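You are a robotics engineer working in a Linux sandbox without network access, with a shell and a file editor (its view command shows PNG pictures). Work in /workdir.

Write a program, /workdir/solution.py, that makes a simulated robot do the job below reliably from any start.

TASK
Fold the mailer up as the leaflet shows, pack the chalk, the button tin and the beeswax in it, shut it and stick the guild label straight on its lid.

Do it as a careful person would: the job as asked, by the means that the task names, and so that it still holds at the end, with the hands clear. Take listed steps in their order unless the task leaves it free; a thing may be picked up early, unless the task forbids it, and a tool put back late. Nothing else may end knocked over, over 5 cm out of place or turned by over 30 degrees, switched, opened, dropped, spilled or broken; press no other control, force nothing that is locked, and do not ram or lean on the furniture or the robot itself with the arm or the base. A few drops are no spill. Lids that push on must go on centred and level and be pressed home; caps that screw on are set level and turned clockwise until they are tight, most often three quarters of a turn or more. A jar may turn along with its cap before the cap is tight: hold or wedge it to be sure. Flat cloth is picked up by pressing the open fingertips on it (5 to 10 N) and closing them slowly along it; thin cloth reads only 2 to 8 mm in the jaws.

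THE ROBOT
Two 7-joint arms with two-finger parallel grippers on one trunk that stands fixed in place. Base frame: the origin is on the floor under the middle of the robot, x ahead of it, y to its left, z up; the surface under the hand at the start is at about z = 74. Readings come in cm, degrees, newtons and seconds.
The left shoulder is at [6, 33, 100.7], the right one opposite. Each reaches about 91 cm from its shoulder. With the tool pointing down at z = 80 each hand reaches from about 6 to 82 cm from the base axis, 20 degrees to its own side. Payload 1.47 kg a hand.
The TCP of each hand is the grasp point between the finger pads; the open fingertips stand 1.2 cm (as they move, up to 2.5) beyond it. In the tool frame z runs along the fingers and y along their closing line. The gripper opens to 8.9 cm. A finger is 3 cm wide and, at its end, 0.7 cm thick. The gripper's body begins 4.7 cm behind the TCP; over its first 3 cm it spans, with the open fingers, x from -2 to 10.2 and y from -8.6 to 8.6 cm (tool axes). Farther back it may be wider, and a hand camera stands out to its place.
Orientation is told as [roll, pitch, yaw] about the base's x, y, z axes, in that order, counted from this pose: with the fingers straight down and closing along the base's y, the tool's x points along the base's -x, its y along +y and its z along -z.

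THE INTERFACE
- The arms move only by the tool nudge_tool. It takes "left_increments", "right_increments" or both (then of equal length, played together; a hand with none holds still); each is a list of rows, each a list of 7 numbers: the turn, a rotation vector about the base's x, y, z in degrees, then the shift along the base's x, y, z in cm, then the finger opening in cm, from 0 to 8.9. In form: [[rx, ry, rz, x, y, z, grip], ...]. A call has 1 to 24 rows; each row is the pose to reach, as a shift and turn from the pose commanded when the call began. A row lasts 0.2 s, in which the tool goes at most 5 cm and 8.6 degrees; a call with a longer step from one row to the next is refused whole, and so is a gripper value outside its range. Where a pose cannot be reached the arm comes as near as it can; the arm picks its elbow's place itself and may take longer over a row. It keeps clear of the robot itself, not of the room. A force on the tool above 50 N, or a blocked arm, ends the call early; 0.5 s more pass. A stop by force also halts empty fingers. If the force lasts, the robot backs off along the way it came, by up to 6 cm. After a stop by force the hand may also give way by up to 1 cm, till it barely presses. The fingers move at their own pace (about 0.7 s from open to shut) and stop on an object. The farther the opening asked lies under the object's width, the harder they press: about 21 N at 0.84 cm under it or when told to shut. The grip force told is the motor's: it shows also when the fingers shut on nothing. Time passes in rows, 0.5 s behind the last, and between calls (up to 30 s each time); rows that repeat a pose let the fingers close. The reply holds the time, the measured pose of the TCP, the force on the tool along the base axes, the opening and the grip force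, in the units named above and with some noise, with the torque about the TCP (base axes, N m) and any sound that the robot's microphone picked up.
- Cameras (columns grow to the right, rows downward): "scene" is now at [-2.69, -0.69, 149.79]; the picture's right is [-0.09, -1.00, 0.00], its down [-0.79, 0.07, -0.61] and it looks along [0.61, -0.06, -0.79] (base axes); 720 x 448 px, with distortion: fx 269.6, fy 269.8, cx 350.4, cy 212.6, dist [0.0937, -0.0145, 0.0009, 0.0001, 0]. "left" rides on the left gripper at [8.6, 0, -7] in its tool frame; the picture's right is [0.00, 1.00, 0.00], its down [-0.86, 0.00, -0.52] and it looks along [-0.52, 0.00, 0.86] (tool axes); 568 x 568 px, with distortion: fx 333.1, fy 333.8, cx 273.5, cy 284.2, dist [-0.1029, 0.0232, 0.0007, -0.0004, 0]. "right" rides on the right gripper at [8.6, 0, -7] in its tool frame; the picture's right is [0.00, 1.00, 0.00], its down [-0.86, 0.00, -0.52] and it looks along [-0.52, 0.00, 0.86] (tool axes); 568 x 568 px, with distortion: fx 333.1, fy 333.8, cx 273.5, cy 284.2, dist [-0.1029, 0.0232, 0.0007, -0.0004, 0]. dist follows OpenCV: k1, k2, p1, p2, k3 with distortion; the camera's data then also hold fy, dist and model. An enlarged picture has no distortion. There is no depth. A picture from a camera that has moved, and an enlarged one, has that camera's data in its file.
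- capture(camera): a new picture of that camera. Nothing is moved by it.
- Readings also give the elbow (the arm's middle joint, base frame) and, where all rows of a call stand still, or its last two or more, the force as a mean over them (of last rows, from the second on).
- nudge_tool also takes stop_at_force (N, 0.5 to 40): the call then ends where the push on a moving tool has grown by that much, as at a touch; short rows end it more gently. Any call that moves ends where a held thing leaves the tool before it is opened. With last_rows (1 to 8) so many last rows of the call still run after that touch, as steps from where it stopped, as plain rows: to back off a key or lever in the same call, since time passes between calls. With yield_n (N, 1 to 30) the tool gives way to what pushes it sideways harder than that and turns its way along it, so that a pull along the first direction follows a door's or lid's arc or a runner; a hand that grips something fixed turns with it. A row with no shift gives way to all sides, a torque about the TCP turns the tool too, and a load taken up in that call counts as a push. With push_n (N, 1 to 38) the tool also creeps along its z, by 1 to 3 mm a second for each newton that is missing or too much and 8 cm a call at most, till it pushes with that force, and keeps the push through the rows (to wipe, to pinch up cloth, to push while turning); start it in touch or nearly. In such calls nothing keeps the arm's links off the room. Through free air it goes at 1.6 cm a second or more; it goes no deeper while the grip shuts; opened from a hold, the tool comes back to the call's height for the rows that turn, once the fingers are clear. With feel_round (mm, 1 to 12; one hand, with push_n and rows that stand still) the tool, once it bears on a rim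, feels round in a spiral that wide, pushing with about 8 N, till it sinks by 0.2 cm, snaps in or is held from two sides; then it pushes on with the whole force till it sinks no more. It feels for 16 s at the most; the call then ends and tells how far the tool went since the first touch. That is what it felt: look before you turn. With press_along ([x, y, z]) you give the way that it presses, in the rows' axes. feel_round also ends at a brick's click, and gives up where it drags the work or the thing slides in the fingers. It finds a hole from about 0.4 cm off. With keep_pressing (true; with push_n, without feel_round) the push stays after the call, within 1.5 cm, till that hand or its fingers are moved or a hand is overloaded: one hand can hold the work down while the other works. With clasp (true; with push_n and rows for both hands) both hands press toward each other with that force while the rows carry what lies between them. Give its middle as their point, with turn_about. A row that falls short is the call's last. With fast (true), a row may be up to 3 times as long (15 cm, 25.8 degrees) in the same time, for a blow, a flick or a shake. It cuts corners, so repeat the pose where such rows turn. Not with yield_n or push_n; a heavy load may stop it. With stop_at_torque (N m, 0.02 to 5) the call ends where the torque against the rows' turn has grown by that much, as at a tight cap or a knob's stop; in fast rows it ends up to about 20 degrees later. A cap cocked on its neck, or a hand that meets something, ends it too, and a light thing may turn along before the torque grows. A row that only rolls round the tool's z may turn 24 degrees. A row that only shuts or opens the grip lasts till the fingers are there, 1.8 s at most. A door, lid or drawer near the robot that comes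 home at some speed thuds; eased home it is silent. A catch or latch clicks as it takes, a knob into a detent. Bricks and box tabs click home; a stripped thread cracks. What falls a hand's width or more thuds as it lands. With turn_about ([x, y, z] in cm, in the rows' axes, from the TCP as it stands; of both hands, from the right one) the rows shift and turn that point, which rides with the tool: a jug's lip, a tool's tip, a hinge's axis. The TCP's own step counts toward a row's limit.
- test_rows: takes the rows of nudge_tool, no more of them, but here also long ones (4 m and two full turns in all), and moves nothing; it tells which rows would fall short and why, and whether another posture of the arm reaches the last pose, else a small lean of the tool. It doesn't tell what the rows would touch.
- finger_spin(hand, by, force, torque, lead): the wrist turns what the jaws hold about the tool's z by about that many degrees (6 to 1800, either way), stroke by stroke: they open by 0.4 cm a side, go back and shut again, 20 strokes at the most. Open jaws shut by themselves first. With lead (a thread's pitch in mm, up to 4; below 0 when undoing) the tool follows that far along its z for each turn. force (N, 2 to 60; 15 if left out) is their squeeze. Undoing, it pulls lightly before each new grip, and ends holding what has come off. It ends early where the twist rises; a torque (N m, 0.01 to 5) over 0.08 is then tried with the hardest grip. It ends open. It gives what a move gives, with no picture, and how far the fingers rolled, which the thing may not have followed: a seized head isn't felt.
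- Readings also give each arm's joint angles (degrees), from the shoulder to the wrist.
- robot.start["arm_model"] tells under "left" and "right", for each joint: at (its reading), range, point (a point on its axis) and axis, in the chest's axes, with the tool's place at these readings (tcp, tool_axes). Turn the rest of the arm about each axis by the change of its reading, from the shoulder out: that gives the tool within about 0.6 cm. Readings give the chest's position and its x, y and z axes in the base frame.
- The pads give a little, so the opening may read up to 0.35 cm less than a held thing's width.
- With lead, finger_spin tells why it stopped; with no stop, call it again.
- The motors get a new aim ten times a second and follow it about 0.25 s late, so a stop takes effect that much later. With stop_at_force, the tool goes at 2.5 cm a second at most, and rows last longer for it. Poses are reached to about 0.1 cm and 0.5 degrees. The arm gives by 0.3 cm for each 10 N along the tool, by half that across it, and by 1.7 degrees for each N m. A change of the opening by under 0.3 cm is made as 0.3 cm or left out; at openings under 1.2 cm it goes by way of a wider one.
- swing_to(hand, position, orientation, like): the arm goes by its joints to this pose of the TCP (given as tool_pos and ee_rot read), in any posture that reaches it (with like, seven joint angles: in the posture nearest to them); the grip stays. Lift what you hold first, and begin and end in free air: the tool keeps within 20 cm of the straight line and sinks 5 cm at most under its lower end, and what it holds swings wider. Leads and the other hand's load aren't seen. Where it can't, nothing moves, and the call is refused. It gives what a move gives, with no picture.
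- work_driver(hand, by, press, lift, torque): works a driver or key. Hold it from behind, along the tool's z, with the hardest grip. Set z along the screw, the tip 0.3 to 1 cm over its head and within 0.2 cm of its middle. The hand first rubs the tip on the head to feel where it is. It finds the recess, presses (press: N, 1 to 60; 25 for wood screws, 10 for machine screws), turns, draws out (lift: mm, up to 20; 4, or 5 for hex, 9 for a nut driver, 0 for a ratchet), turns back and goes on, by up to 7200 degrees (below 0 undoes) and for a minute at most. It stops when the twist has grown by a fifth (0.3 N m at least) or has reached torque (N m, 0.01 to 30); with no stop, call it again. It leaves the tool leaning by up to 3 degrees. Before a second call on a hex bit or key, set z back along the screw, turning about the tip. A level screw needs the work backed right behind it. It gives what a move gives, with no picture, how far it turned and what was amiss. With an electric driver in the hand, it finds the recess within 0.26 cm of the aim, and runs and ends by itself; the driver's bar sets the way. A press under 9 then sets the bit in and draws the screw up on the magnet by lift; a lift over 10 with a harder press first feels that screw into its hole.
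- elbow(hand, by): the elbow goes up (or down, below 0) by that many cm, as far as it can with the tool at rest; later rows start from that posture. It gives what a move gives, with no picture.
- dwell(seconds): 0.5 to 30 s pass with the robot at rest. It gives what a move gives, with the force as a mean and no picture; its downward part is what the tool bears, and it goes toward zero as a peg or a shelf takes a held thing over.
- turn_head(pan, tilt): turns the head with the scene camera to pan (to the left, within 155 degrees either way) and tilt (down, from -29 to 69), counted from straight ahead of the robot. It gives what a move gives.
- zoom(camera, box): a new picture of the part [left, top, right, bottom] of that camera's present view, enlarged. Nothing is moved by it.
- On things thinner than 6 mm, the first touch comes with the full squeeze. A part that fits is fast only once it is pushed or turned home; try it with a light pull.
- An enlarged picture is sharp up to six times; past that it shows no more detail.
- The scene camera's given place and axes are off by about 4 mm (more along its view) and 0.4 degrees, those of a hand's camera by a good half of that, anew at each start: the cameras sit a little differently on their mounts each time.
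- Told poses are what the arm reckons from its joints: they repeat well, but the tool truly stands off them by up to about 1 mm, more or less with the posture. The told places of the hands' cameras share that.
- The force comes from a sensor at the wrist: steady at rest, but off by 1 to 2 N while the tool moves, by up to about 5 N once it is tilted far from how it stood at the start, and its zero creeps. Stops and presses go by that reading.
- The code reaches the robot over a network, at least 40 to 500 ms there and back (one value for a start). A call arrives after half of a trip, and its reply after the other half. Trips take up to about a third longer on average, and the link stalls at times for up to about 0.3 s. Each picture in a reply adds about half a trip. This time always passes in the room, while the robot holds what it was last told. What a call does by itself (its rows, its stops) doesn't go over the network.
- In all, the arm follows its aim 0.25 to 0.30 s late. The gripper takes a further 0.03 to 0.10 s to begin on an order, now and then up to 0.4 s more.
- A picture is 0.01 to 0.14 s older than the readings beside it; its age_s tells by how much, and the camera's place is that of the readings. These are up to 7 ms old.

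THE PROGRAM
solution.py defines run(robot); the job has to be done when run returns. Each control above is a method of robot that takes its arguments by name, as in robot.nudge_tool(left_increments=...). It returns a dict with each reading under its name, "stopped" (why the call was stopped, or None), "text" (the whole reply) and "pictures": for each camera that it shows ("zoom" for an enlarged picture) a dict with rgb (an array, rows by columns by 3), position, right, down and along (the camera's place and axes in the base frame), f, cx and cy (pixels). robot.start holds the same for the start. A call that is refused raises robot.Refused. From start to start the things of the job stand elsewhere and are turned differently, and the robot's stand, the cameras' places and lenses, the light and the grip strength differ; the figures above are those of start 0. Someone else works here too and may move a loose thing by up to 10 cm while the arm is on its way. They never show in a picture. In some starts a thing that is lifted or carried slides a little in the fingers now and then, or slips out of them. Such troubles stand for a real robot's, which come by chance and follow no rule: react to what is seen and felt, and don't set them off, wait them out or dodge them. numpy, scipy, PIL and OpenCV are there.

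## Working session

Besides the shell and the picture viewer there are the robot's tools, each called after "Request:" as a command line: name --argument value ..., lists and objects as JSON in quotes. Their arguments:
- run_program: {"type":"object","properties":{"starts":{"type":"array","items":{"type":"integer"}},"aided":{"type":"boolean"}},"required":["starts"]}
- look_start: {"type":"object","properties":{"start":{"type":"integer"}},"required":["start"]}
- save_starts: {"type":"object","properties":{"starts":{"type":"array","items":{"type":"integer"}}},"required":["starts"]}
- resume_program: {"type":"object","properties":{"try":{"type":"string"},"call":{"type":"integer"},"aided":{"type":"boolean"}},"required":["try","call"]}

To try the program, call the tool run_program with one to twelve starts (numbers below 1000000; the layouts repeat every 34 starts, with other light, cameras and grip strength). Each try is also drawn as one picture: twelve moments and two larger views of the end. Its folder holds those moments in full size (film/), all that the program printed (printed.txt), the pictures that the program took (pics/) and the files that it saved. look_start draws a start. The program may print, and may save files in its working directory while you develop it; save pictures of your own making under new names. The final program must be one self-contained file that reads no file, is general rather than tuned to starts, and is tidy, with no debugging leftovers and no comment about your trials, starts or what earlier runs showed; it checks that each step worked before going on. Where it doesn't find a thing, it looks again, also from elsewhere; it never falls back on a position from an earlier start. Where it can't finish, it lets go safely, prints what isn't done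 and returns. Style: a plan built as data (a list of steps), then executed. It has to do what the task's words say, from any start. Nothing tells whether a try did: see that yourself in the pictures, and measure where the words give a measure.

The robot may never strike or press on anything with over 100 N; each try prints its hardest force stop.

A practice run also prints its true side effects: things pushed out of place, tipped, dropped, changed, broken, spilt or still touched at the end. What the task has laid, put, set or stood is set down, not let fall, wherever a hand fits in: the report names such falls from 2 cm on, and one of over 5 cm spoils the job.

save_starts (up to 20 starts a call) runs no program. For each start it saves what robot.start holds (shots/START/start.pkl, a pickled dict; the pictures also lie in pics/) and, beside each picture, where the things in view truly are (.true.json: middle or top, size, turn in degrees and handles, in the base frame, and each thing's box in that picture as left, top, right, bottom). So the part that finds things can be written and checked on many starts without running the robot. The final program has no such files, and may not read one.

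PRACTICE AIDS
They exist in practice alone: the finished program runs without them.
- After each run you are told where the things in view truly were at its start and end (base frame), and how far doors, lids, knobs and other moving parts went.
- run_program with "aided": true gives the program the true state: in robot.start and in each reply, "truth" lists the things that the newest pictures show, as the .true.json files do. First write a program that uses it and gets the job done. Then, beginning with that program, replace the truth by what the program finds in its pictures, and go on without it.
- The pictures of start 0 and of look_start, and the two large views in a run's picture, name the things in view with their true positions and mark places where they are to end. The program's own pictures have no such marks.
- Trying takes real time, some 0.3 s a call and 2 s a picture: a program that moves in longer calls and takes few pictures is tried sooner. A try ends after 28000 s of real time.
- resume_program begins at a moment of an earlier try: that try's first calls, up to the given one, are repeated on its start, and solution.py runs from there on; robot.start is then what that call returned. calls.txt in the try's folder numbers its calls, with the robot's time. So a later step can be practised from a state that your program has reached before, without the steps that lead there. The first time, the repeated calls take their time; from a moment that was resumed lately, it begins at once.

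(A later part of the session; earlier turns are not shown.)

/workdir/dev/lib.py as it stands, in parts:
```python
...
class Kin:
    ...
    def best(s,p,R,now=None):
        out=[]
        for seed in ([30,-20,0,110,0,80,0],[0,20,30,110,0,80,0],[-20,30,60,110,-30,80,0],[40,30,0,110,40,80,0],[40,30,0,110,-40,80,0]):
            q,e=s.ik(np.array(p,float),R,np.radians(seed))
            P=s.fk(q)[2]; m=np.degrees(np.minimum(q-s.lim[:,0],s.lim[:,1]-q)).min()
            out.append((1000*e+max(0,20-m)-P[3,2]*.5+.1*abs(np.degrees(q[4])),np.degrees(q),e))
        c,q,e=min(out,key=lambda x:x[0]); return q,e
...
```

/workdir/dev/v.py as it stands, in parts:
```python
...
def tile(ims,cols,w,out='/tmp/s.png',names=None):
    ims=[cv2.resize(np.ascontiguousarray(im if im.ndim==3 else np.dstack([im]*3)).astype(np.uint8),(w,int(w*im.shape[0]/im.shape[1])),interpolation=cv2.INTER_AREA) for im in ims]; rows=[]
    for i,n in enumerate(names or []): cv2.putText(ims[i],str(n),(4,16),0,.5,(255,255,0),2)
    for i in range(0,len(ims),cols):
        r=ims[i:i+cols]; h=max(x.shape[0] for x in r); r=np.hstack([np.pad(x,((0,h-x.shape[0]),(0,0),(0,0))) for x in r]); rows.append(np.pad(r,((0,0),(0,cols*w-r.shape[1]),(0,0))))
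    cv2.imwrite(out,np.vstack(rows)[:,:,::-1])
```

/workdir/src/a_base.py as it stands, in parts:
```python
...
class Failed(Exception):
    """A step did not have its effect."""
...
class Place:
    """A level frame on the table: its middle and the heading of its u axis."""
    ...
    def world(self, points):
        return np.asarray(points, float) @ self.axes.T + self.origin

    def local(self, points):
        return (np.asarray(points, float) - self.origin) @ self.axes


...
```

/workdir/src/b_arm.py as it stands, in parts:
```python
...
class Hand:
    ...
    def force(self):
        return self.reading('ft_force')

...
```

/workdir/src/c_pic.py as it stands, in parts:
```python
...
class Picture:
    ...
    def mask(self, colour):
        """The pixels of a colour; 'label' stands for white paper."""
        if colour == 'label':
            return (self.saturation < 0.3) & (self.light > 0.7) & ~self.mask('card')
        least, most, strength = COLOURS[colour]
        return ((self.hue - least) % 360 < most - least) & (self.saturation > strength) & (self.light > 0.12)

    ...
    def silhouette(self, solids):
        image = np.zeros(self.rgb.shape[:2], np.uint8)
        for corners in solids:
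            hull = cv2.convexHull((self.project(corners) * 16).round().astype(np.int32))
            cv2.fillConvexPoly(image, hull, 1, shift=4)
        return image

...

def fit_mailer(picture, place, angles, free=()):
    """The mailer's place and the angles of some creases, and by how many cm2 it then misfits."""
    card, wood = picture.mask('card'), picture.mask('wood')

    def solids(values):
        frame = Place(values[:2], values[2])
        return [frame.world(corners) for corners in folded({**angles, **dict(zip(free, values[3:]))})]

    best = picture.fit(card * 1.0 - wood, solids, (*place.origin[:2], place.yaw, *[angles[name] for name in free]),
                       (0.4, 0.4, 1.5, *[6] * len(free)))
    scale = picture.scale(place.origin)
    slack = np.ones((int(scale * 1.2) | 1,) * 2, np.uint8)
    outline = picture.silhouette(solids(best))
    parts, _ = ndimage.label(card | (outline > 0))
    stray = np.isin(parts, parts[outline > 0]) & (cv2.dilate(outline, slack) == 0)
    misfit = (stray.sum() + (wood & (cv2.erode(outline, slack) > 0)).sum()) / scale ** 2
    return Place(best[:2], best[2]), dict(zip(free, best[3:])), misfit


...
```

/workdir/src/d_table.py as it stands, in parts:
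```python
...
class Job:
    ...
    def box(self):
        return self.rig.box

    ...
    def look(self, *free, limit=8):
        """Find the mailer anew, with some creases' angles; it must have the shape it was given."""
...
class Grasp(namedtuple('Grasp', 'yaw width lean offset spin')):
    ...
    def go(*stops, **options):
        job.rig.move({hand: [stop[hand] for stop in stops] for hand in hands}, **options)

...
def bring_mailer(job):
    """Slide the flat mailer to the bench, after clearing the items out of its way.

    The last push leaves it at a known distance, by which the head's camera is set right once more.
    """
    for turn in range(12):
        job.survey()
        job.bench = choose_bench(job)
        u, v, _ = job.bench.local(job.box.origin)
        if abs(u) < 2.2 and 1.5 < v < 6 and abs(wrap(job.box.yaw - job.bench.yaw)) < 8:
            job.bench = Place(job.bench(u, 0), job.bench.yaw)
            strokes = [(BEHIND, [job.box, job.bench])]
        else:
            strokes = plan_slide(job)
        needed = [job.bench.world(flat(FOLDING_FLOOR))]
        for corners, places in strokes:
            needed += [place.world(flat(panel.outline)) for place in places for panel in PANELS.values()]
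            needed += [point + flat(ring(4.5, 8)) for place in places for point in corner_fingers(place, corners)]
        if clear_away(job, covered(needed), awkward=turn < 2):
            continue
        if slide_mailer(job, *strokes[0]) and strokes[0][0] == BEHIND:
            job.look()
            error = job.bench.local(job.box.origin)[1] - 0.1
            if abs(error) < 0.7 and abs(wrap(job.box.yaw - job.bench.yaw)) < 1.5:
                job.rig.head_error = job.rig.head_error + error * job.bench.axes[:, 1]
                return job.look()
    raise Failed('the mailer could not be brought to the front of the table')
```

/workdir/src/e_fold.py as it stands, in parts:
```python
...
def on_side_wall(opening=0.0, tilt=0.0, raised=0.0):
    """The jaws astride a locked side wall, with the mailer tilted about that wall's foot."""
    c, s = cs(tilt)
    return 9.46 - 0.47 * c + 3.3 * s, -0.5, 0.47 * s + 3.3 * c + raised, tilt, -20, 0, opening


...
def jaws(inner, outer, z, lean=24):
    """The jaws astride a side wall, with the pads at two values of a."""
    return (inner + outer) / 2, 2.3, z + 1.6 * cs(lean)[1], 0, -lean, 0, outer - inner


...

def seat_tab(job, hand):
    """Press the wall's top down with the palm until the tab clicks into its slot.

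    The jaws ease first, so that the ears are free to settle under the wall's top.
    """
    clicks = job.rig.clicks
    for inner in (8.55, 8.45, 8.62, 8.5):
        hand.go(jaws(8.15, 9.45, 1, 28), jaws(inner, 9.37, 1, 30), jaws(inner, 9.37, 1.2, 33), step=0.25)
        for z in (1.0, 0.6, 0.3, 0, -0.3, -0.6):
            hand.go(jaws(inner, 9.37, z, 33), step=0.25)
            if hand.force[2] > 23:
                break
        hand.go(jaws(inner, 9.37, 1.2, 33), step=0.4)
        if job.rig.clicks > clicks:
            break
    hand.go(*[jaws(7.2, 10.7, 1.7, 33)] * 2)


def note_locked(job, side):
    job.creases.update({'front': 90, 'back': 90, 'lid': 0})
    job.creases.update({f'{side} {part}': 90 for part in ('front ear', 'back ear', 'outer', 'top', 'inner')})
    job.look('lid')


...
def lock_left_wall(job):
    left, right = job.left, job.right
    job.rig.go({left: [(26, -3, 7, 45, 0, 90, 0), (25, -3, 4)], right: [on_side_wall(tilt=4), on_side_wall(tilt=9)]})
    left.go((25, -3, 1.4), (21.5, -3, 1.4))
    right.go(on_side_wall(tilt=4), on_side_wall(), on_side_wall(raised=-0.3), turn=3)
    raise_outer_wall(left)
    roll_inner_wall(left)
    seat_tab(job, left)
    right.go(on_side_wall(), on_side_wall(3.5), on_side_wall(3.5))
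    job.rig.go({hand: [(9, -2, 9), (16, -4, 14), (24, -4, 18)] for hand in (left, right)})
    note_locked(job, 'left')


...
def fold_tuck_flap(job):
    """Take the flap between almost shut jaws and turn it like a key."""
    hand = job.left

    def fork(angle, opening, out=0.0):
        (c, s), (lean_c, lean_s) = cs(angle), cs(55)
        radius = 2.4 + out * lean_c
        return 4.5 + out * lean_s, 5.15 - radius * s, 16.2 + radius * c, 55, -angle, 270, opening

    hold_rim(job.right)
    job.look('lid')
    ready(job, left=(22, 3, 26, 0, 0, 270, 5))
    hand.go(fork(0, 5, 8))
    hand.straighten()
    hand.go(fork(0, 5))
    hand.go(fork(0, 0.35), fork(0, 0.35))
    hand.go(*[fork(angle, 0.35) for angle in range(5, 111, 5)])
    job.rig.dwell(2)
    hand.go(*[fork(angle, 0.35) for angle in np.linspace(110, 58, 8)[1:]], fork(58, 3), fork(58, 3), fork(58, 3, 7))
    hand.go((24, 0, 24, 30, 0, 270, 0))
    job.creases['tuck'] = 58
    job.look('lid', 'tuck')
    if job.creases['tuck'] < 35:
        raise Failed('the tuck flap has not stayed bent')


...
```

```bash
cd /workdir; cut -c1-230 runs/070_start2/log.txt | tail -n +12 | sed '/seat_tab/s/ bw=[0-9]* .*rwt=[0-9]*//'
```

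```text
153 t344 nu lock_right_wall:9  l(4.08,-5.77,3.20) F(-0,0,0) w4.68 bw=88 fw=79 lfe=-10 rbe=90 rfe=90 riw=120 row=90 rwt=59
154 t346 nu lock_right_wall:10  l(4.02,-5.77,3.26) F(-0,-0,1) w0.31 bw=88 fw=79 lfe=-10 rbe=90 rfe=90 riw=120 row=90 rwt=60
155 t348 nu lock_right_wall:11  l(4.02,-5.36,3.43) F(2,-7,7) w0.59 bw=88 fw=79 lfe=-10 rbe=90 rfe=90 riw=120 row=90 rwt=60
156 t350 nu seat_tab:7  r(8.90,2.28,2.17) F(-0,1,1) w0.92
      chain 90.4 61.5 118.1 tab a=8.69 z=0.33 fw=90.8 bw=86.6 box [-0.1   0.05  0.4 ] 0.4
157 t352 nu seat_tab:9  r(8.89,2.28,2.15) F(1,0,6) w0.92
      chain 90.4 61.6 118.1 tab a=8.70 z=0.32 fw=90.8 bw=86.6 box [-0.1   0.05  0.4 ] 0.4
158 t353 nu seat_tab:9  r(8.89,2.34,2.01) F(0,1,11) w0.92
      chain 90.1 66.4 113.5 tab a=8.69 z=0.28 fw=90.2 bw=86.5 box [-0.1   0.05  0.4 ] 0.4
159 t354 nu seat_tab:9  r(8.88,2.41,1.89) F(0,1,14) w0.95
      chain 89.8 77.1 103.2 tab a=8.70 z=0.16 fw=89.4 bw=86.3 box [-0.1   0.05  0.3 ] 0.4
160 t356 nu seat_tab:9  r(8.85,2.50,1.77) F(2,0,19) w0.95 >> heard: click
      chain 89.6 84.0 96.4 tab a=8.70 z=0.08 fw=88.9 bw=88.2 box [-0.2  -0.04  0.2 ] 0.4
161 t357 nu seat_tab:9  r(8.84,2.50,1.75) F(3,-1,25) w0.95
      chain 89.6 87.1 93.3 tab a=8.69 z=0.05 fw=88.8 bw=88.3 box [-0.2  -0.04  0.2 ] 0.4
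162 t359 nu seat_tab:12  r(8.94,2.27,2.08) F(1,3,0) w0.95
      chain 89.6 87.6 92.8 tab a=8.69 z=0.04 fw=89.8 bw=88.3 box [-0.1  -0.05  0.4 ] -0.6
163 t361 nu seat_tab:15  r(8.93,2.29,2.53) F(0,0,0) w3.53
      chain 89.5 86.4 93.0 tab a=8.59 z=0.06 fw=90.0 bw=88.4 box [-0.1   0.05  0.5 ] 0.4
164 t363 nu lock_right_wall:13  l(4.01,-5.27,3.08) F(-0,0,-0) w4.48 bw=88 fw=90 lfe=-10 rbe=89 rfe=89 riw=93 row=90 rwt=86
165 t366 nu lock_right_wall:14  l(20.01,-6.04,13.81) F(-0,0,-0) w4.48 r(15.97,-4.05,13.95) F(0,0,-0) w3.53 lfe=-10 rbe=89 rfe=89 riw=93 row=90 rwt=86
  see mailer: err [-0.2 -0.1] -0.1 [44.   1.2] -88.1 {'lid': -1} misfit 0.1 | lfe=-10 rbe=89 rfe=89 riw=93 row=90 rwt=86
== 7 fold the left ears in call 166
167 t369 sw fold_left_ears:3  l(22.01,-0.02,14.08) F(0,0,-0) w4.48 lbe=-6 lfe=-10 rbe=89 rfe=89 riw=93 row=90 rwt=86
168 t371 nu fold_left_ears:3  l(22.01,-0.02,13.99) F(-0,0,-0) w0.00 lbe=-6 lfe=-10 rbe=89 rfe=89 riw=93 row=90 rwt=86
169 t372 sw fold_left_ears:3  r(10.91,-2.02,13.01) F(0,0,0) w3.53 fw=90 rbe=89 rfe=89 riw=93 row=90 rwt=86
170 t374 nu fold_left_ears:3  r(10.99,-2.05,13.02) F(0,0,0) w3.53 fw=90 rbe=89 rfe=89 riw=93 row=90 rwt=86
171 t376 nu fold_left_ears:4  r(8.97,-0.53,3.32) F(0,0,0) w3.53 bw=88 fw=90 rbe=89 rfe=89 riw=93 row=90 rwt=86
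172 t377 nu fold_left_ears:5  r(8.99,-0.56,3.30) F(0,0,-0) w0.95 bw=88 fw=90 rbe=90 rfe=90 riw=94 row=90 rwt=86
173 t378 nu fold_left_ears:6  r(8.95,-0.52,3.30) F(2,-1,8) w0.95 bw=88 fw=90 rbe=90 rfe=90 riw=94 row=90 rwt=86
  see mailer: err [-0.2 -0.1] -0.6 [44.   1.2] -88.6 {'lid': -1} misfit 0.1 | bw=88 fw=90 rbe=90 rfe=90 riw=94 row=90 rwt=86
175 t383 nu fold_left_ears:15  l(11.54,-8.60,3.81) F(0,0,-0) w0.00 fw=90 lfe=-10 rbe=90 rfe=90 riw=94 row=90 rwt=86
176 t386 nu bend_ear:2  l(5.94,-2.16,3.65) F(1,1,-1) w0.00 fw=90 lbe=-6 lfe=155 rbe=90 rfe=90 riw=94 row=90 rwt=86
177 t390 dw bend_ear:3  l(5.94,-2.17,3.66) F(1,1,-1) w0.00 r(8.90,-0.29,3.30) F(1,-0,8) w0.95 fw=90 lbe=-6 lfe=154 rbe=90 rfe=90 riw=94 row=90 rwt=86
178 t392 nu bend_ear:4  l(10.57,-2.59,2.88) F(0,0,-0) w0.00 lbe=-6 lfe=89 rbe=90 rfe=90 riw=94 row=90 rwt=86
179 t394 nu fold_left_ears:17  l(15.04,-2.50,4.03) F(-0,0,-1) w0.00 fw=90 lfe=89 rbe=90 rfe=90 riw=94 row=90 rwt=86
180 t396 nu fold_left_ears:15  l(11.54,8.68,4.17) F(0,0,-0) w0.00 fw=90 lbe=-6 rbe=90 rfe=90 riw=94 row=90 rwt=86
181 t399 nu bend_ear:2  l(6.31,2.27,3.22) F(1,-0,-1) w0.00 lbe=144 lfe=89 rbe=90 rfe=90 riw=94 row=90 rwt=86
182 t403 dw bend_ear:3  l(6.29,2.36,3.19) F(1,-0,-1) w0.00 r(8.90,-0.28,3.29) F(1,-0,7) w0.95 lbe=144 lfe=89 rbe=90 rfe=90 riw=94 row=90 rwt=86
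183 t406 nu bend_ear:4  l(10.50,2.40,2.85) F(-0,0,-0) w0.00 lbe=83 lfe=89 rbe=90 rfe=90 riw=94 row=90 rwt=86
184 t407 nu fold_left_ears:17  l(14.96,2.48,4.03) F(-0,0,-0) w0.00 lbe=83 lfe=89 rbe=90 rfe=90 riw=94 row=90 rwt=86
185 t409 nu fold_left_ears:18  l(18.95,1.01,7.08) F(-0,0,-0) w0.00 bw=90 fw=90 rbe=90 rfe=90 riw=94 row=90 rwt=86
  see mailer: err [-0.22 -0.03] -0.6 [44.18  1.27] -88.6 {'lid': 2} misfit 0.0 | bw=90 fw=90 rbe=90 rfe=90 riw=94 row=90 rwt=86
== 8 roll the left wall in and lock it call 186
187 t413 nu lock_left_wall:2  l(24.97,-3.00,3.98) F(0,0,-0) w0.00 r(9.56,-0.54,3.33) F(-0,0,-0) w0.95 bw=90 fw=90 rbe=90 rfe=90 riw=94 row=90 rwt=86
188 t414 nu lock_left_wall:3  l(21.51,-3.00,1.37) F(-0,0,-0) w0.00 bw=90 fw=90 rbe=90 rfe=90 riw=94 row=90 rwt=86
189 t416 nu lock_left_wall:4  r(8.99,-0.42,3.29) F(2,-1,6) w0.95 bw=90 fw=90 liw=5 low=10 lwt=5 rbe=90 rfe=90 riw=94 row=90 rwt=86
190 t421 nu raise_outer_wall:8  l(11.03,2.36,11.42) F(0,0,-0) w0.00 fw=90 liw=5 low=85 lwt=5 rbe=90 rfe=90 riw=94 row=90 rwt=86
191 t424 nu roll_inner_wall:7  l(10.36,2.41,11.11) F(1,-1,1) w5.57 fw=90 liw=9 low=90 lwt=22 rbe=90 rfe=90 riw=94 row=90 rwt=86
192 t427 nu roll_inner_wall:8  l(7.25,2.29,6.32) F(0,0,1) w5.57 lbe=90 lfe=90 liw=11 low=90 lwt=87 rbe=90 rfe=90 riw=94 row=90 rwt=86
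193 t431 nu roll_inner_wall:9  l(7.95,2.21,1.77) F(2,0,3) w3.16 lbe=90 lfe=90 liw=57 low=90 lwt=99 rbe=90 rfe=90 riw=94 row=90 rwt=86
194 t433 nu roll_inner_wall:11  l(9.13,2.28,1.64) F(2,0,4) w0.95 lbe=90 lfe=90 liw=109 low=90 lwt=71 rbe=90 rfe=90 riw=94 row=90 rwt=86
195 t435 nu seat_tab:7  l(9.07,2.40,1.98) F(3,2,-1) w0.95 lbe=90 lfe=90 liw=98 low=90 lwt=82 rbe=90 rfe=90 riw=95 row=90 rwt=86 >> heard: click
      chain 89.7 82.0 98.3 tab a=8.69 z=0.11 fw=90.0 bw=90.2 box [-0.02  0.33  0.2 ] -0.4
196 t436 nu seat_tab:9  l(9.08,2.39,1.91) F(2,1,0) w0.95 lbe=90 lfe=90 liw=98 low=90 lwt=82 rbe=90 rfe=90 riw=95 row=90 rwt=86
      chain 89.9 82.1 98.3 tab a=8.70 z=0.10 fw=90.0 bw=90.2 box [-0.02  0.23  0.2 ] -0.4
197 t437 nu seat_tab:9  l(9.07,2.40,1.90) F(4,-1,10) w0.95 lbe=90 lfe=90 liw=97 low=90 lwt=83 rbe=90 rfe=90 riw=95 row=90 rwt=86
      chain 90.0 83.0 97.4 tab a=8.70 z=0.09 fw=90.0 bw=90.2 box [-0.02  0.23  0.1 ] 0.6
198 t439 nu seat_tab:9  l(9.05,2.40,1.86) F(6,-3,16) w0.92 lbe=90 lfe=90 liw=92 low=90 lwt=89 rbe=90 rfe=90 riw=95 row=90 rwt=86
      chain 90.1 88.8 91.7 tab a=8.70 z=0.02 fw=90.0 bw=90.2 box [-0.02  0.23  0.1 ] -0.4
199 t440 nu seat_tab:9  l(9.02,2.43,1.78) F(7,-4,21) w0.95 lbe=90 lfe=90 liw=88 low=90 lwt=92 rbe=90 rfe=90 riw=95 row=90 rwt=86
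      chain 90.3 92.1 88.1 tab a=8.67 z=-0.02 fw=90.0 bw=90.2 box [0.08 0.22 0.1 ] -0.4
200 t442 nu seat_tab:9  l(9.01,2.35,1.73) F(2,0,2) w0.95 lbe=90 lfe=90 liw=86 low=90 lwt=94 rbe=90 rfe=90 riw=95 row=90 rwt=86 >> stopped in row 2 (left hand): the held thing left the tool; the commanded pose is now the measured o
201 t443 nu seat_tab:9  l(8.91,2.46,1.72) F(8,-7,30) w0.95 lbe=90 lfe=90 liw=86 low=90 lwt=95 rbe=90 rfe=90 riw=95 row=90 rwt=86
      chain 89.9 94.7 85.8 tab a=8.71 z=-0.04 fw=90.0 bw=90.2 box [0.18 0.32 0.2 ] -0.4
202 t445 nu seat_tab:12  l(9.09,2.37,1.86) F(1,2,-1) w0.95 lbe=90 lfe=90 liw=86 low=90 lwt=95 rbe=90 rfe=90 riw=95 row=90 rwt=86
      chain 89.6 94.6 85.8 tab a=8.69 z=-0.04 fw=90.0 bw=90.2 box [-0.02  0.33  0.2 ] 0.6
203 t447 nu seat_tab:15  l(8.83,2.35,2.72) F(-0,-0,-0) w3.53 lbe=89 lfe=89 liw=86 low=90 lwt=93 rbe=90 rfe=90 riw=95 row=90 rwt=86
      chain 89.6 93.4 86.0 tab a=8.58 z=-0.02 fw=90.0 bw=90.2 box [0.08 0.32 0.2 ] -0.4
204 t448 nu lock_left_wall:8  r(9.09,-0.41,3.54) F(0,0,-0) w3.44 lbe=89 lfe=89 liw=86 low=90 lwt=93 rbe=89 rfe=89 riw=95 row=90 rwt=85
205 t451 nu lock_left_wall:9  l(23.97,-4.07,17.95) F(-0,0,-0) w3.53 r(23.93,-4.00,18.01) F(0,0,-0) w3.44 lfe=89 liw=86 low=90 lwt=93 rbe=89 rfe=89 riw=95 row=90 rwt=85
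  see mailer: err [-0.17 -0.08] 0.2 [44.33  1.12] -88.8 {'lid': 1} misfit 0.0 | lfe=89 liw=86 low=90 lwt=93 rbe=89 rfe=89 riw=95 row=90 rwt=85
== 9 pack the button tin call 206
207 t455 sw pick_up:10  l(40.28,16.02,12.23) F(-0,0,-0) w3.53 fw=90 rbe=89 rfe=89 riw=95 row=90 rwt=85
208 t457 nu pick_up:10  l(40.09,15.89,12.83) F(-0,0,-0) w7.00 fw=90 rbe=89 rfe=89 riw=95 row=90 rwt=85
209 t458 nu pick_up:11  l(40.08,15.91,6.87) F(-0,0,0) w7.03 fw=90 rbe=89 rfe=89 riw=95 row=90 rwt=85
  see button tin: err [-0.2 -0.2] -0.0
211 t460 nu pick_up:21  l(39.49,15.94,3.50) F(-0,0,0) w7.03 fw=90 rbe=89 rfe=89 riw=95 row=90 rwt=85
212 t462 nu pick_up:22  l(39.54,15.90,0.86) F(0,-0,-0) w7.03 bw=90 fw=90 rbe=89 rfe=89 riw=95 row=90 rwt=85
213 t464 nu pick_up:23  l(39.29,15.85,1.40) F(0,-0,-1) w4.45 fw=90 rbe=89 rfe=89 riw=95 row=90 rwt=85
214 t469 nu carry:10  l(4.38,1.60,7.68) F(-0,-0,-0) w4.45 bw=90 fw=90 lbe=89 lfe=89 liw=86 low=90 lwt=93 rwt=85
215 t471 nu set_down:2  l(4.39,1.60,2.35) F(0,0,-1) w4.45 bw=90 fw=90 lbe=89 lfe=89 liw=86 low=90 lwt=93 riw=95 rwt=85
216 t472 nu set_down:6  l(4.48,1.56,1.70) F(-0,-0,-1) w4.45 bw=90 fw=90 lbe=89 lfe=89 liw=86 low=90 lwt=93 riw=95 rwt=85
217 t474 nu set_down:7  l(4.44,1.67,1.49) F(-0,-0,-0) w5.35 bw=90 fw=90 lbe=89 lfe=89 liw=86 low=90 lwt=93 rbe=89 riw=95
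218 t476 nu set_down:8  l(4.42,1.60,4.16) F(0,-0,-0) w5.35 bw=90 fw=90 lbe=89 lfe=89 liw=86 low=90 lwt=93 riw=95 rwt=85
219 t478 nu pack:19  l(24.95,-1.04,13.80) F(0,0,-1) w5.35 lbe=89 lfe=89 liw=86 low=90 lwt=93 rfe=89 riw=95 row=90 rwt=85
== 10 pack the beeswax call 219
220 t481 sw pick_up:10  l(29.39,19.81,12.55) F(-0,0,-0) w5.35 lbe=89 lwt=93 rbe=89 rfe=89 riw=95 row=90 rwt=85
221 t482 nu pick_up:10  l(29.36,19.74,12.83) F(0,-0,-0) w6.55 lbe=89 lwt=93 rbe=89 rfe=89 riw=95 row=90 rwt=85
222 t484 nu pick_up:11  l(29.37,19.70,6.86) F(0,-0,-0) w6.55 lbe=89 lwt=93 rbe=89 rfe=89 riw=95 row=90 rwt=85
  see beeswax: err [-0.43 -0.33] 2.8
224 t486 nu pick_up:21  l(28.56,19.24,3.47) F(0,-0,-0) w6.55 lbe=89 low=90 lwt=93 rbe=89 rfe=89 riw=95 row=90 rwt=85
225 t488 nu pick_up:22  l(28.41,19.29,0.86) F(-0,-0,-0) w6.55 lbe=89 low=90 lwt=93 rbe=89 rfe=89 riw=95 row=90 rwt=85
226 t490 nu pick_up:23  l(28.30,19.11,1.32) F(-0,0,-1) w4.20 lbe=89 low=90 lwt=93 rbe=89 rfe=89 riw=95 row=90 rwt=85
227 t496 nu carry:10  l(-4.75,1.67,7.69) F(-0,0,-1) w4.20 bw=90 fw=90 lwt=93 rbe=89 rfe=89 riw=95 row=90 rwt=85
228 t497 nu set_down:2  l(-4.73,1.60,2.27) F(-0,0,-1) w4.20 bw=90 fw=90 liw=86 lwt=93 rbe=89 rfe=89 riw=95 row=90 rwt=85
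229 t499 nu set_down:6  l(-4.70,1.60,1.62) F(-0,0,-0) w4.20 bw=90 fw=90 liw=86 lwt=93 rbe=89 rfe=89 riw=95 row=90 rwt=85
230 t500 nu set_down:7  l(-4.72,1.64,1.54) F(-0,0,-0) w4.87 bw=90 fw=90 lbe=89 liw=86 rbe=89 rfe=89 riw=95 row=90 rwt=85
231 t502 nu set_down:8  l(-4.69,1.63,4.15) F(-0,0,-1) w4.87 bw=90 fw=90 liw=86 lwt=93 rbe=89 rfe=89 riw=95 row=90 rwt=85
232 t505 nu pack:19  l(24.97,-1.07,13.84) F(0,0,-0) w4.87 lbe=89 lfe=89 liw=86 low=90 lwt=93 rfe=89 riw=95 row=90 rwt=85
== 11 pack the chalk call 232
233 t508 sw pick_up:10  l(27.29,27.68,12.66) F(-0,0,-0) w4.87 fw=90 rbe=89 rfe=89 riw=95 row=90 rwt=85
234 t509 nu pick_up:10  l(27.25,27.63,12.88) F(0,0,-0) w6.16 fw=90 rbe=89 rfe=89 riw=95 row=90 rwt=85
235 t511 nu pick_up:11  l(27.29,27.64,6.82) F(-0,0,-1) w6.16 fw=90 rbe=89 rfe=89 riw=95 row=90 rwt=85
  see chalk: err [-0.3  -0.47] -0.4
237 t514 nu pick_up:21  l(26.64,27.26,3.58) F(-0,0,-0) w6.16 fw=90 lbe=89 rbe=89 rfe=89 riw=95 row=90 rwt=85
238 t517 nu pick_up:22  l(26.68,27.14,0.83) F(-0,-0,-0) w6.16 fw=90 lbe=89 rbe=89 rfe=89 riw=95 row=90 rwt=85
239 t519 nu pick_up:23  l(26.66,27.19,1.28) F(-0,0,-1) w3.81 fw=90 lbe=89 rbe=89 rfe=89 riw=95 row=90 rwt=85
240 t525 nu carry:10  l(-0.02,-1.88,8.14) F(0,-0,-1) w3.81 bw=90 fw=90 lfe=89 liw=86 lwt=93 rfe=89 riw=95 row=90 rwt=85
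241 t526 nu carry:10  l(-0.05,-1.85,7.19) F(-0,0,-1) w3.81 bw=90 fw=90 lfe=89 liw=86 low=90 lwt=93 rfe=89 riw=95 row=90 rwt=85
242 t528 nu set_down:2  l(-0.02,-1.81,1.75) F(-0,-0,-1) w3.81 bw=90 fw=90 lfe=89 liw=86 low=90 lwt=93 rfe=89 riw=95 row=90 rwt=85
243 t530 nu set_down:6  l(-0.05,-1.78,1.23) F(-0,0,-1) w3.81 bw=90 fw=90 lfe=89 liw=86 low=90 lwt=93 rbe=89 rfe=89 riw=95 row=90 rwt=85
244 t531 nu set_down:7  l(-0.01,-1.78,1.01) F(-0,0,-0) w4.48 bw=90 fw=90 lfe=89 liw=86 low=90 lwt=93 rbe=89 rfe=89 riw=95 row=90 rwt=85
245 t533 nu set_down:8  l(0.03,-1.81,3.71) F(0,0,-1) w4.48 bw=90 fw=90 lfe=89 liw=86 low=90 lwt=93 rfe=89 riw=95 row=90 rwt=85
246 t536 nu pack:19  l(24.67,-2.34,13.92) F(-0,0,-1) w4.48 lbe=89 lfe=89 liw=86 low=90 lwt=93 rfe=89 riw=95 row=90 rwt=85
== 12 fold the tuck flap call 246
247 t538 sw hold_rim:1  r(8.97,-1.60,13.55) F(1,0,-0) w3.44 bw=90 fw=90 rbe=89 rfe=89 riw=95 row=90 rwt=85
248 t540 nu hold_rim:1  r(9.00,-1.60,13.53) F(1,0,-0) w2.97 bw=90 fw=90 rbe=89 rfe=89 riw=95 row=90 rwt=85
249 t541 nu hold_rim:2  r(8.94,-1.51,4.58) F(0,0,-0) w2.97 bw=90 fw=90 rbe=89 rfe=89 riw=95 row=90 rwt=85
250 t543 nu hold_rim:3  r(9.00,-1.59,4.56) F(1,-0,-0) w0.95 bw=90 fw=90 rbe=90 rfe=90 riw=96 row=90 rwt=85
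251 t544 nu hold_rim:4  r(8.98,-1.60,4.59) F(2,-2,7) w0.95 bw=90 fw=90 rbe=90 rfe=90 riw=96 row=90 rwt=84
  see mailer: err [-0.17 -0.05] 0.2 [44.33  1.15] -88.8 {'lid': 1} misfit 3.4 | bw=90 fw=90 rbe=90 rfe=90 riw=96 row=90 rwt=84
253 t551 sw fold_tuck_flap:11  l(22.02,3.03,25.94) F(-0,0,-1) w4.48 bw=90 fw=90 liw=86 rbe=90 rfe=90 riw=96 row=90 rwt=84
254 t553 nu fold_tuck_flap:11  l(22.02,3.02,26.02) F(0,0,-1) w5.01 bw=90 fw=90 liw=86 rbe=90 rfe=90 riw=96 row=90 rwt=84
255 t555 nu fold_tuck_flap:12  l(11.04,5.21,23.27) F(-0,0,-1) w5.01 bw=90 fw=90 rbe=90 rfe=90 riw=96 row=90 rwt=84
256 t557 nu fold_tuck_flap:14  l(4.59,5.13,18.65) F(-0,0,-1) w5.01 bw=90 fw=90 rbe=90 rfe=90 riw=96 row=90 rwt=84
257 t558 nu fold_tuck_flap:15  l(4.68,5.21,18.75) F(0,0,-1) w0.31 bw=90 fw=90 rbe=90 rfe=90 riw=96 row=90 rwt=84
258 t563 nu fold_tuck_flap:16  l(4.63,2.92,15.49) F(2,-1,3) w0.31 fw=90 lwt=93 lid=4 rbe=90 rfe=90 riw=96 row=90 rwt=84 tf=107
259 t566 dw fold_tuck_flap:17  l(4.63,2.95,15.50) F(1,-1,2) w0.31 r(8.96,-1.45,4.60) F(1,1,5) w0.95 fw=90 lwt=93 lid=4 rbe=90 rfe=90 riw=96 row=90 rwt=84 tf=107
260 t570 nu fold_tuck_flap:18  l(10.21,-0.34,19.54) F(-0,-0,-0) w3.00 bw=90 fw=90 rbe=90 rfe=90 riw=96 row=90 rwt=84 tf=58
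261 t573 nu fold_tuck_flap:19  l(24.07,0.04,23.96) F(-0,0,-1) w0.00 bw=90 fw=90 liw=86 rbe=90 rfe=90 riw=96 row=90 rwt=84 tf=58
  see mailer: err [-0.15  0.05] -0.2 [44.45  1.15] -89.2 {'lid': 2, 'tuck': 40} misfit 3.4 | bw=90 fw=90 liw=86 rbe=90 rfe=90 riw=96 row=90 rwt=84 tf=58
== 13 fold the left wing call 262
263 t580 sw fold_wing:17  l(19.02,3.02,16.05) F(-0,0,-1) w0.00 bw=90 fw=90 rbe=90 rfe=90 riw=96 row=90 rwt=84 tf=58
  see mailer: err [-0.17 -0.03] 0.0 [44.43  1.17] -89.0 {'lid': 2, 'tuck': 46} misfit 3.4 | bw=90 fw=90 rbe=90 rfe=90 riw=96 row=90 rwt=84 tf=58
265 t582 nu fold_wing:19  l(11.94,8.09,11.42) F(-0,0,-1) w0.00 bw=90 fw=90 lbe=89 lwt=93 rbe=90 rfe=90 riw=96 row=90 rwt=84
266 t585 nu fold_wing:20  l(11.07,2.49,11.46) F(2,1,-0) w0.00 fw=90 lbe=90 llw=41 low=90 lwt=93 rbe=90 rfe=90 riw=96 row=90 rwt=84
267 t588 nu fold_wing:22  l(5.72,3.88,11.48) F(2,-0,-1) w3.11 lbe=90 llw=137 lwt=93 rbe=90 rfe=90 riw=96 row=90 rwt=84 tf=58
268 t589 nu fold_wing:24  l(5.71,4.52,11.52) F(1,-0,-1) w1.51 lbe=90 llw=157 lwt=93 rbe=90 rfe=90 riw=96 row=90 rwt=84 tf=58
269 t592 dw fold_wing:25  l(5.69,4.55,11.49) F(1,0,-1) w1.51 r(9.00,-1.65,4.59) F(1,-1,6) w0.95 lbe=90 llw=157 lwt=93 rbe=90 rfe=90 riw=96 row=90 rwt=84 tf=58
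270 t595 nu fold_wing:26  l(14.66,3.90,11.38) F(-0,-0,-0) w3.84 fw=90 lbe=89 llw=90 low=90 lwt=93 rbe=90 rfe=90 riw=96 row=90 rwt=84
271 t597 nu fold_wing:27  l(20.03,3.00,16.03) F(0,0,-1) w3.84 bw=90 fw=90 llw=90 rbe=90 rfe=90 riw=96 row=90 rwt=84 tf=58
  see mailer: err [-0.2 -0. ] 0.5 [44.4  1.2] -88.5 {'lid': 2, 'tuck': 36} misfit 3.5 | bw=90 fw=90 llw=90 rbe=90 rfe=90 riw=96 row=90 rwt=84 tf=58
== 14 fold the right wing call 272
273 t601 sw hold_rim:1  l(22.84,2.05,13.73) F(0,-0,-0) w3.84 bw=90 fw=90 llw=90 rbe=90 rfe=90 riw=96 row=90 rwt=84 tf=58
274 t603 sw hold_rim:1  l(8.98,-1.62,13.75) F(0,-0,-0) w3.84 fw=90 lfe=89 llw=90 lwt=93 rbe=90 rfe=90 riw=96 row=90 rwt=84 tf=58
275 t604 nu hold_rim:1  l(9.00,-1.58,13.71) F(0,-0,-0) w3.05 fw=90 lfe=89 llw=90 lwt=93 rbe=90 rfe=90 riw=96 row=90 rwt=84 tf=58
276 t606 nu hold_rim:2  l(8.97,-1.57,4.60) F(-0,-0,-0) w3.05 lbe=89 lfe=89 liw=86 llw=90 low=90 lwt=93 rbe=90 rfe=90 riw=96 row=90 rwt=84
277 t608 nu hold_rim:3  l(9.07,-1.59,4.61) F(2,-0,0) w0.95 lbe=90 lfe=90 liw=86 llw=90 low=90 lwt=94 rbe=90 rfe=90 riw=97 row=90 rwt=84
278 t609 nu hold_rim:4  l(9.05,-1.61,4.64) F(3,-2,7) w0.95 lbe=90 lfe=90 liw=86 llw=90 low=90 lwt=94 rbe=90 rfe=90 riw=97 row=90 rwt=84
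279 t611 nu free_rim:1  r(9.00,-1.61,4.67) F(0,-0,-0) w2.97 lbe=90 lfe=90 liw=86 llw=90 low=90 lwt=94 rbe=89 rfe=89 riw=97 row=90 rwt=83
280 t613 nu free_rim:2  r(17.96,-5.08,15.02) F(-0,0,-0) w2.97 bw=90 fw=90 lbe=90 lfe=90 liw=86 llw=90 low=90 lwt=94 rwt=82
281 t616 sw fold_wing:17  r(18.94,3.00,16.02) F(0,0,-0) w2.97 bw=90 fw=90 lbe=90 lfe=90 liw=86 llw=90 low=90 lwt=94 tf=58
282 t618 nu fold_wing:17  r(18.97,2.97,16.03) F(-0,0,-0) w0.00 bw=90 fw=90 lbe=90 lfe=90 liw=86 llw=90 low=90 lwt=94 tf=58
  see mailer: err [-0.17 -0.1 ] 0.8 [44.53  0.9 ] -88.2 {'lid': 2, 'tuck': 36} misfit 9.1 | bw=90 fw=90 lbe=90 lfe=90 liw=86 llw=90 low=90 lwt=94 tf=58
284 t621 nu let_go:7  l(8.89,-1.52,4.61) F(0,-0,-0) w2.97 bw=90 fw=90 lbe=89 lfe=89 liw=86 llw=90 low=90 lwt=93 tf=58
285 t623 nu let_go:8  l(9.05,-5.70,10.01) F(0,-0,-1) w2.97 fw=90 lbe=89 lfe=89 liw=86 llw=89 low=90 lwt=93 rwt=82 tf=58
286 t624 nu let_go:9  l(15.02,-5.48,18.00) F(0,0,-0) w2.97 lfe=89 llw=89 low=90 lwt=93 rbe=89 rfe=90 riw=97 row=90 rwt=82 tf=58
287 t626 nu let_go:7  r(18.91,3.01,15.98) F(0,-0,-0) w1.99 lfe=89 llw=89 low=90 lwt=93 rbe=89 rfe=90 riw=97 row=90 rwt=82 tf=58
288 t628 nu let_go:8  r(25.24,3.00,18.90) F(0,-0,-0) w1.99 fw=90 lbe=89 lfe=89 liw=86 llw=89 low=90 lwt=93 rwt=82 tf=58
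289 t630 nu let_go:9  r(31.31,2.80,26.94) F(0,0,-0) w1.99 bw=90 fw=90 lbe=89 lfe=89 liw=86 llw=89 low=90 lwt=93 tf=58
```

```bash
cd /workdir; cat > dev/showfit.py <<'E'
import sys; sys.path.insert(0,'/workdir/dev'); import v, cv2, numpy as np
S=v.src(''); ims=[]
for f in sys.argv[1:]:
    p=v.pic(f); t=p.extra['truth']['mailer']; box=S['Place'](t['centre'],t['yaw']); cr=p.extra['creases']
    o=p.silhouette([box.world(c) for c in S['folded'](cr)]); a=p.rgb.copy(); a[cv2.morphologyEx(o,cv2.MORPH_GRADIENT,np.ones((2,2),np.uint8))>0]=(0,255,255)
    m=np.zeros_like(a); m[p.mask('card')]=(255,120,160); m[p.mask('wood')]=(120,80,20); m[p.mask('beeswax')]=(255,255,0); m[p.mask('chalk')]=(0,255,0); m[p.mask('button tin')]=(0,0,255); m[p.mask('label')]=255
    ims+=[a,m]
v.tile(ims,4 if len(ims)>4 else 2,360 if len(ims)>4 else 600)
E
python3 dev/showfit.py runs/070_start2/p283*.pkl runs/070_start2/p262*.pkl
```

```text
(no output)
```

View /tmp/s.png

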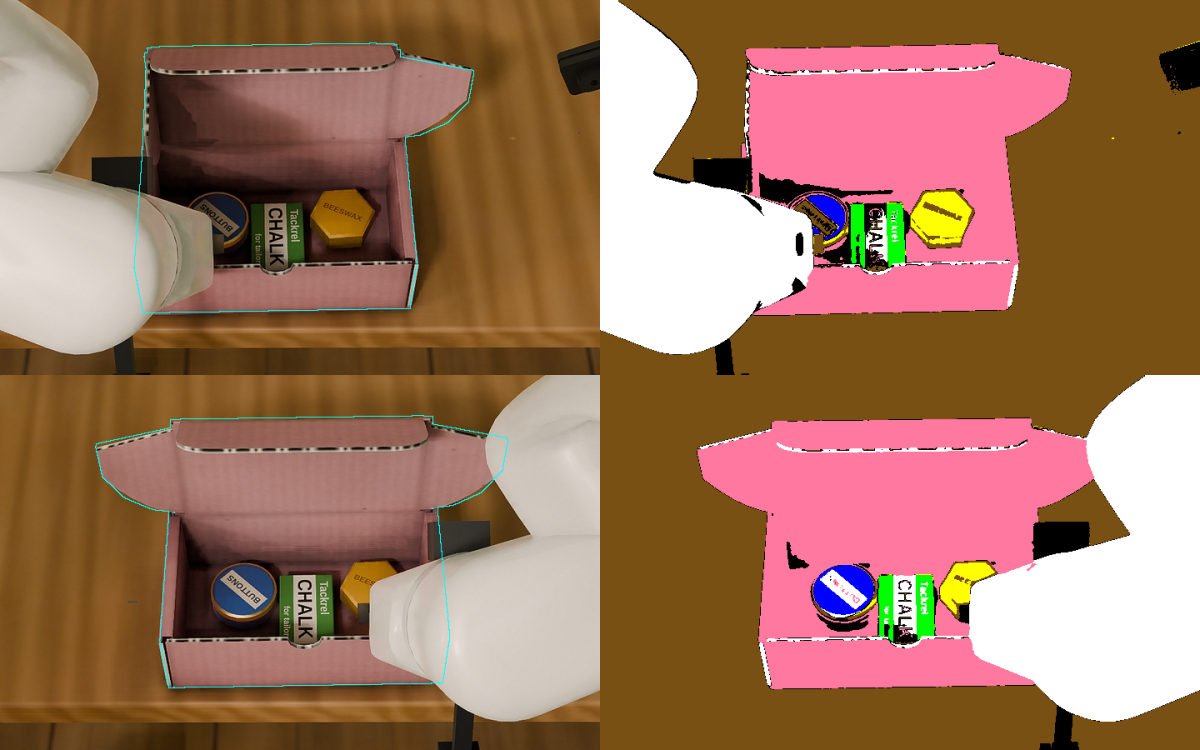

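```bash
cd /workdir; python3 - <<'E'
p='src/c_pic.py'; s=open(p).read()
old=s[s.index("    parts, _ = ndimage.label(card | (outline > 0))"):s.index("    return Place(best[:2], best[2]), dict(zip(free")]
new='''    stray = joined(card, outline > 0) & (cv2.dilate(outline, slack) == 0)
    missing = joined(wood, outline == 0) & (cv2.erode(outline, slack) > 0)
    misfit = (stray.sum() + missing.sum()) / scale ** 2
'''
s=s.replace(old,new)
s=s.replace('''def fit_mailer(''','''def joined(mask, region):
    """The parts of a mask that reach into a region."""
    parts, _ = ndimage.label(mask)
    return mask & np.isin(parts, np.unique(parts[region]))


def fit_mailer(''')
open(p,'w').write(s)
p='src/e_fold.py'; s=open(p).read()
s=s.replace("""    job.look('lid', 'tuck')
    if job.creases['tuck'] < 35:
        raise Failed('the tuck flap has not stayed bent')
""","    job.look('lid')\n").replace("job.look('lid', 'tuck')","job.look('lid')")
old=s[s.index("def seat_tab"):s.index("def note_locked")]
new='''def press_wall(hand, inner, outer):
    """Bear down on a side wall's top with the palm, the pads at two values of a."""
    for z in (0.8, 0.4, 0.1, -0.15, -0.4, -0.65):
        hand.go(jaws(inner, outer, z, 33), step=0.25)
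        if hand.force[2] > 25:
            break
    hand.go(jaws(inner, outer, 1.2, 33), step=0.4)


def seat_tab(job, hand):
    """Press the wall until its tab clicks into the slot; the jaws ease first, to let the ears settle."""
    clicks = job.rig.clicks
    for inner in (8.55, 8.45, 8.62, 8.5):
        hand.go(jaws(8.15, 9.45, 1, 28), jaws(inner, 9.37, 1, 30), jaws(inner, 9.37, 1.2, 33), step=0.25)
        press_wall(hand, inner, 9.37)
        if job.rig.clicks > clicks:
            break
    hand.go(*[jaws(7.2, 10.7, 1.7, 33)] * 2)


'''
s=s.replace(old,new)
s=s.replace("""    right.go(on_side_wall(), on_side_wall(3.5), on_side_wall(3.5))
""","""    right.go(on_side_wall(), on_side_wall(3.5), on_side_wall(3.5), jaws(7.2, 10.7, 1.7, 33))
    press_wall(right, 7.2, 10.7)
""")
open(p,'w').write(s)
p='src/d_table.py'; s=open(p).read()
s=s.replace("job.bench.local(job.box.origin)[1] - 0.1","job.bench.local(job.box.origin)[1] - 0.22")
open(p,'w').write(s)
E
cat > dev/x2.py <<'E'
_load=load
def load(f):
    r=_load(f); r[0].creases['tuck']=58; return r
E
dev/dry 2 6 19; dev/mk 'RESUME="/workdir/runs/070_start2/state14.pkl"' dev/x2.py
```

```text
2 bench [46.  2.] t 504 calls 303
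  park beeswax [65. 22.] > [65. 30.]
  park chalk [75. 26.] > [72. 30.]
   hold_rim:328 lcard(0.8, 'back', '')
   stick_label:112 hh(1.6, 'back', 'pad')
   stick_label:113 hh(1.5, 'back', 'pad')
   stick_label:114 hh(1.6, 'back', 'pad')
built
```

Request:
resume_program --try "runs/070_start2" --call 272 --aided true

```text
start 2: the program ran to its end; ended at 710 s after 59 calls; force stops 0; side effects: none; picture: runs/071_start2/film.png
truly, at the start (base frame, cm): mailer middle [52.9, 1.6, 74.1], turned -90.0 degrees; chalk middle [74.9, 25.7, 74.8], turned -118.0 degrees; mailer inside top [53.3, 1.6, 74.3], turned -90.0 degrees; button tin middle [59.6, 41.2, 74.8], turned 105.0 degrees; beeswax middle [65.1, 22.5, 74.8], turned -157.0 degrees; guild label middle [55.4, -39.6, 81.6], turned -74.0 degrees; mailer right inner wall middle [52.7, -17.5, 74.1], turned to -0.0 degrees (shut 90.0, open 0.0); mailer right wall top middle [52.7, -14.2, 74.1], turned to -0.0 degrees (shut 90.0, open 0.0); mailer right outer wall middle [52.8, -10.8, 74.1], turned to -0.0 degrees (shut 90.0, open 0.0); mailer right back ear middle [60.8, -9.7, 74.1], turned to 0.0 degrees (shut 90.0, open 0.0); label feeder middle [60.5, -38.1, 77.7], turned -74.0 degrees; mailer right front ear middle [44.7, -9.6, 74.1], turned to -0.0 degrees (shut 90.0, open 0.0); mailer left inner wall middle [53.0, 20.7, 74.1], turned to -0.0 degrees (shut 90.0, open 0.0); mailer right lid wing middle [69.0, -9.0, 74.1], turned to 0.0 degrees (shut 90.0, open 0.0); mailer left wall top middle [53.0, 17.4, 74.1], turned to -0.0 degrees (shut 90.0, open 0.0); mailer left outer wall middle [53.0, 14.0, 74.1], turned to -0.0 degrees (shut 90.0, open 0.0)
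truly, at the end (base frame, cm): mailer middle [44.5, 0.8, 74.1], turned -89.0 degrees; mailer inside top [44.9, 0.8, 74.3], turned -89.0 degrees; guild label middle [55.4, -39.6, 81.5], turned -74.0 degrees; label feeder middle [60.5, -38.1, 77.7], turned -74.0 degrees; mailer right wall top middle [44.7, -8.2, 80.3], turned to 82.3 degrees (shut 90.0, open 0.0); mailer right outer wall middle [44.7, -8.6, 77.2], turned to 89.6 degrees (shut 90.0, open 0.0); mailer right back ear middle [47.5, -8.2, 77.0], turned to 89.5 degrees (shut 90.0, open 0.0); mailer right inner wall middle [44.7, -7.8, 77.4], turned to 97.0 degrees (shut 90.0, open 0.0); mailer right front ear middle [41.8, -8.3, 77.1], turned to 89.4 degrees (shut 90.0, open 0.0); mailer left wall top middle [44.4, 9.8, 80.2], turned to 92.9 degrees (shut 90.0, open 0.0); mailer right lid wing middle [44.8, -7.3, 77.9], turned to 91.9 degrees (shut 90.0, open 0.0); mailer left front ear middle [41.4, 9.8, 77.1], turned to 89.4 degrees (shut 90.0, open 0.0)
truly, parts that move: mailer right inner wall turns from 90 (shut) to 0 (open) degrees: -0 at the start, -0 to 120.4 on the way, 97 at the end; mailer right wall top turns from 90 (shut) to 0 (open) degrees: -0 at the start, -0 to 87.6 on the way, 82.3 at the end; mailer right outer wall turns from 90 (shut) to 0 (open) degrees: -0 at the start, -0 to 90.4 on the way, 89.6 at the end; mailer right back ear turns from 90 (shut) to 0 (open) degrees: 0 at the start, 0 to 90 on the way, 89.5 at the end; mailer right front ear turns from 90 (shut) to 0 (open) degrees: -0 at the start, -0 to 93.7 on the way, 89.4 at the end; mailer left inner wall turns from 90 (shut) to 0 (open) degrees: -0 at the start, -0 to 109.1 on the way, 86.4 at the end; mailer right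 lid wing turns from 90 (shut) to 0 (open) degrees: 0 at the start, 0 to 160.6 on the way, 91.9 at the end; mailer left wall top turns from 90 (shut) to 0 (open) degrees: -0 at the start, -0 to 99.2 on the way, 92.9 at the end
Trouble on trying to take the label: the feeder was not felt
FAILED at 16 take the label call 331
```

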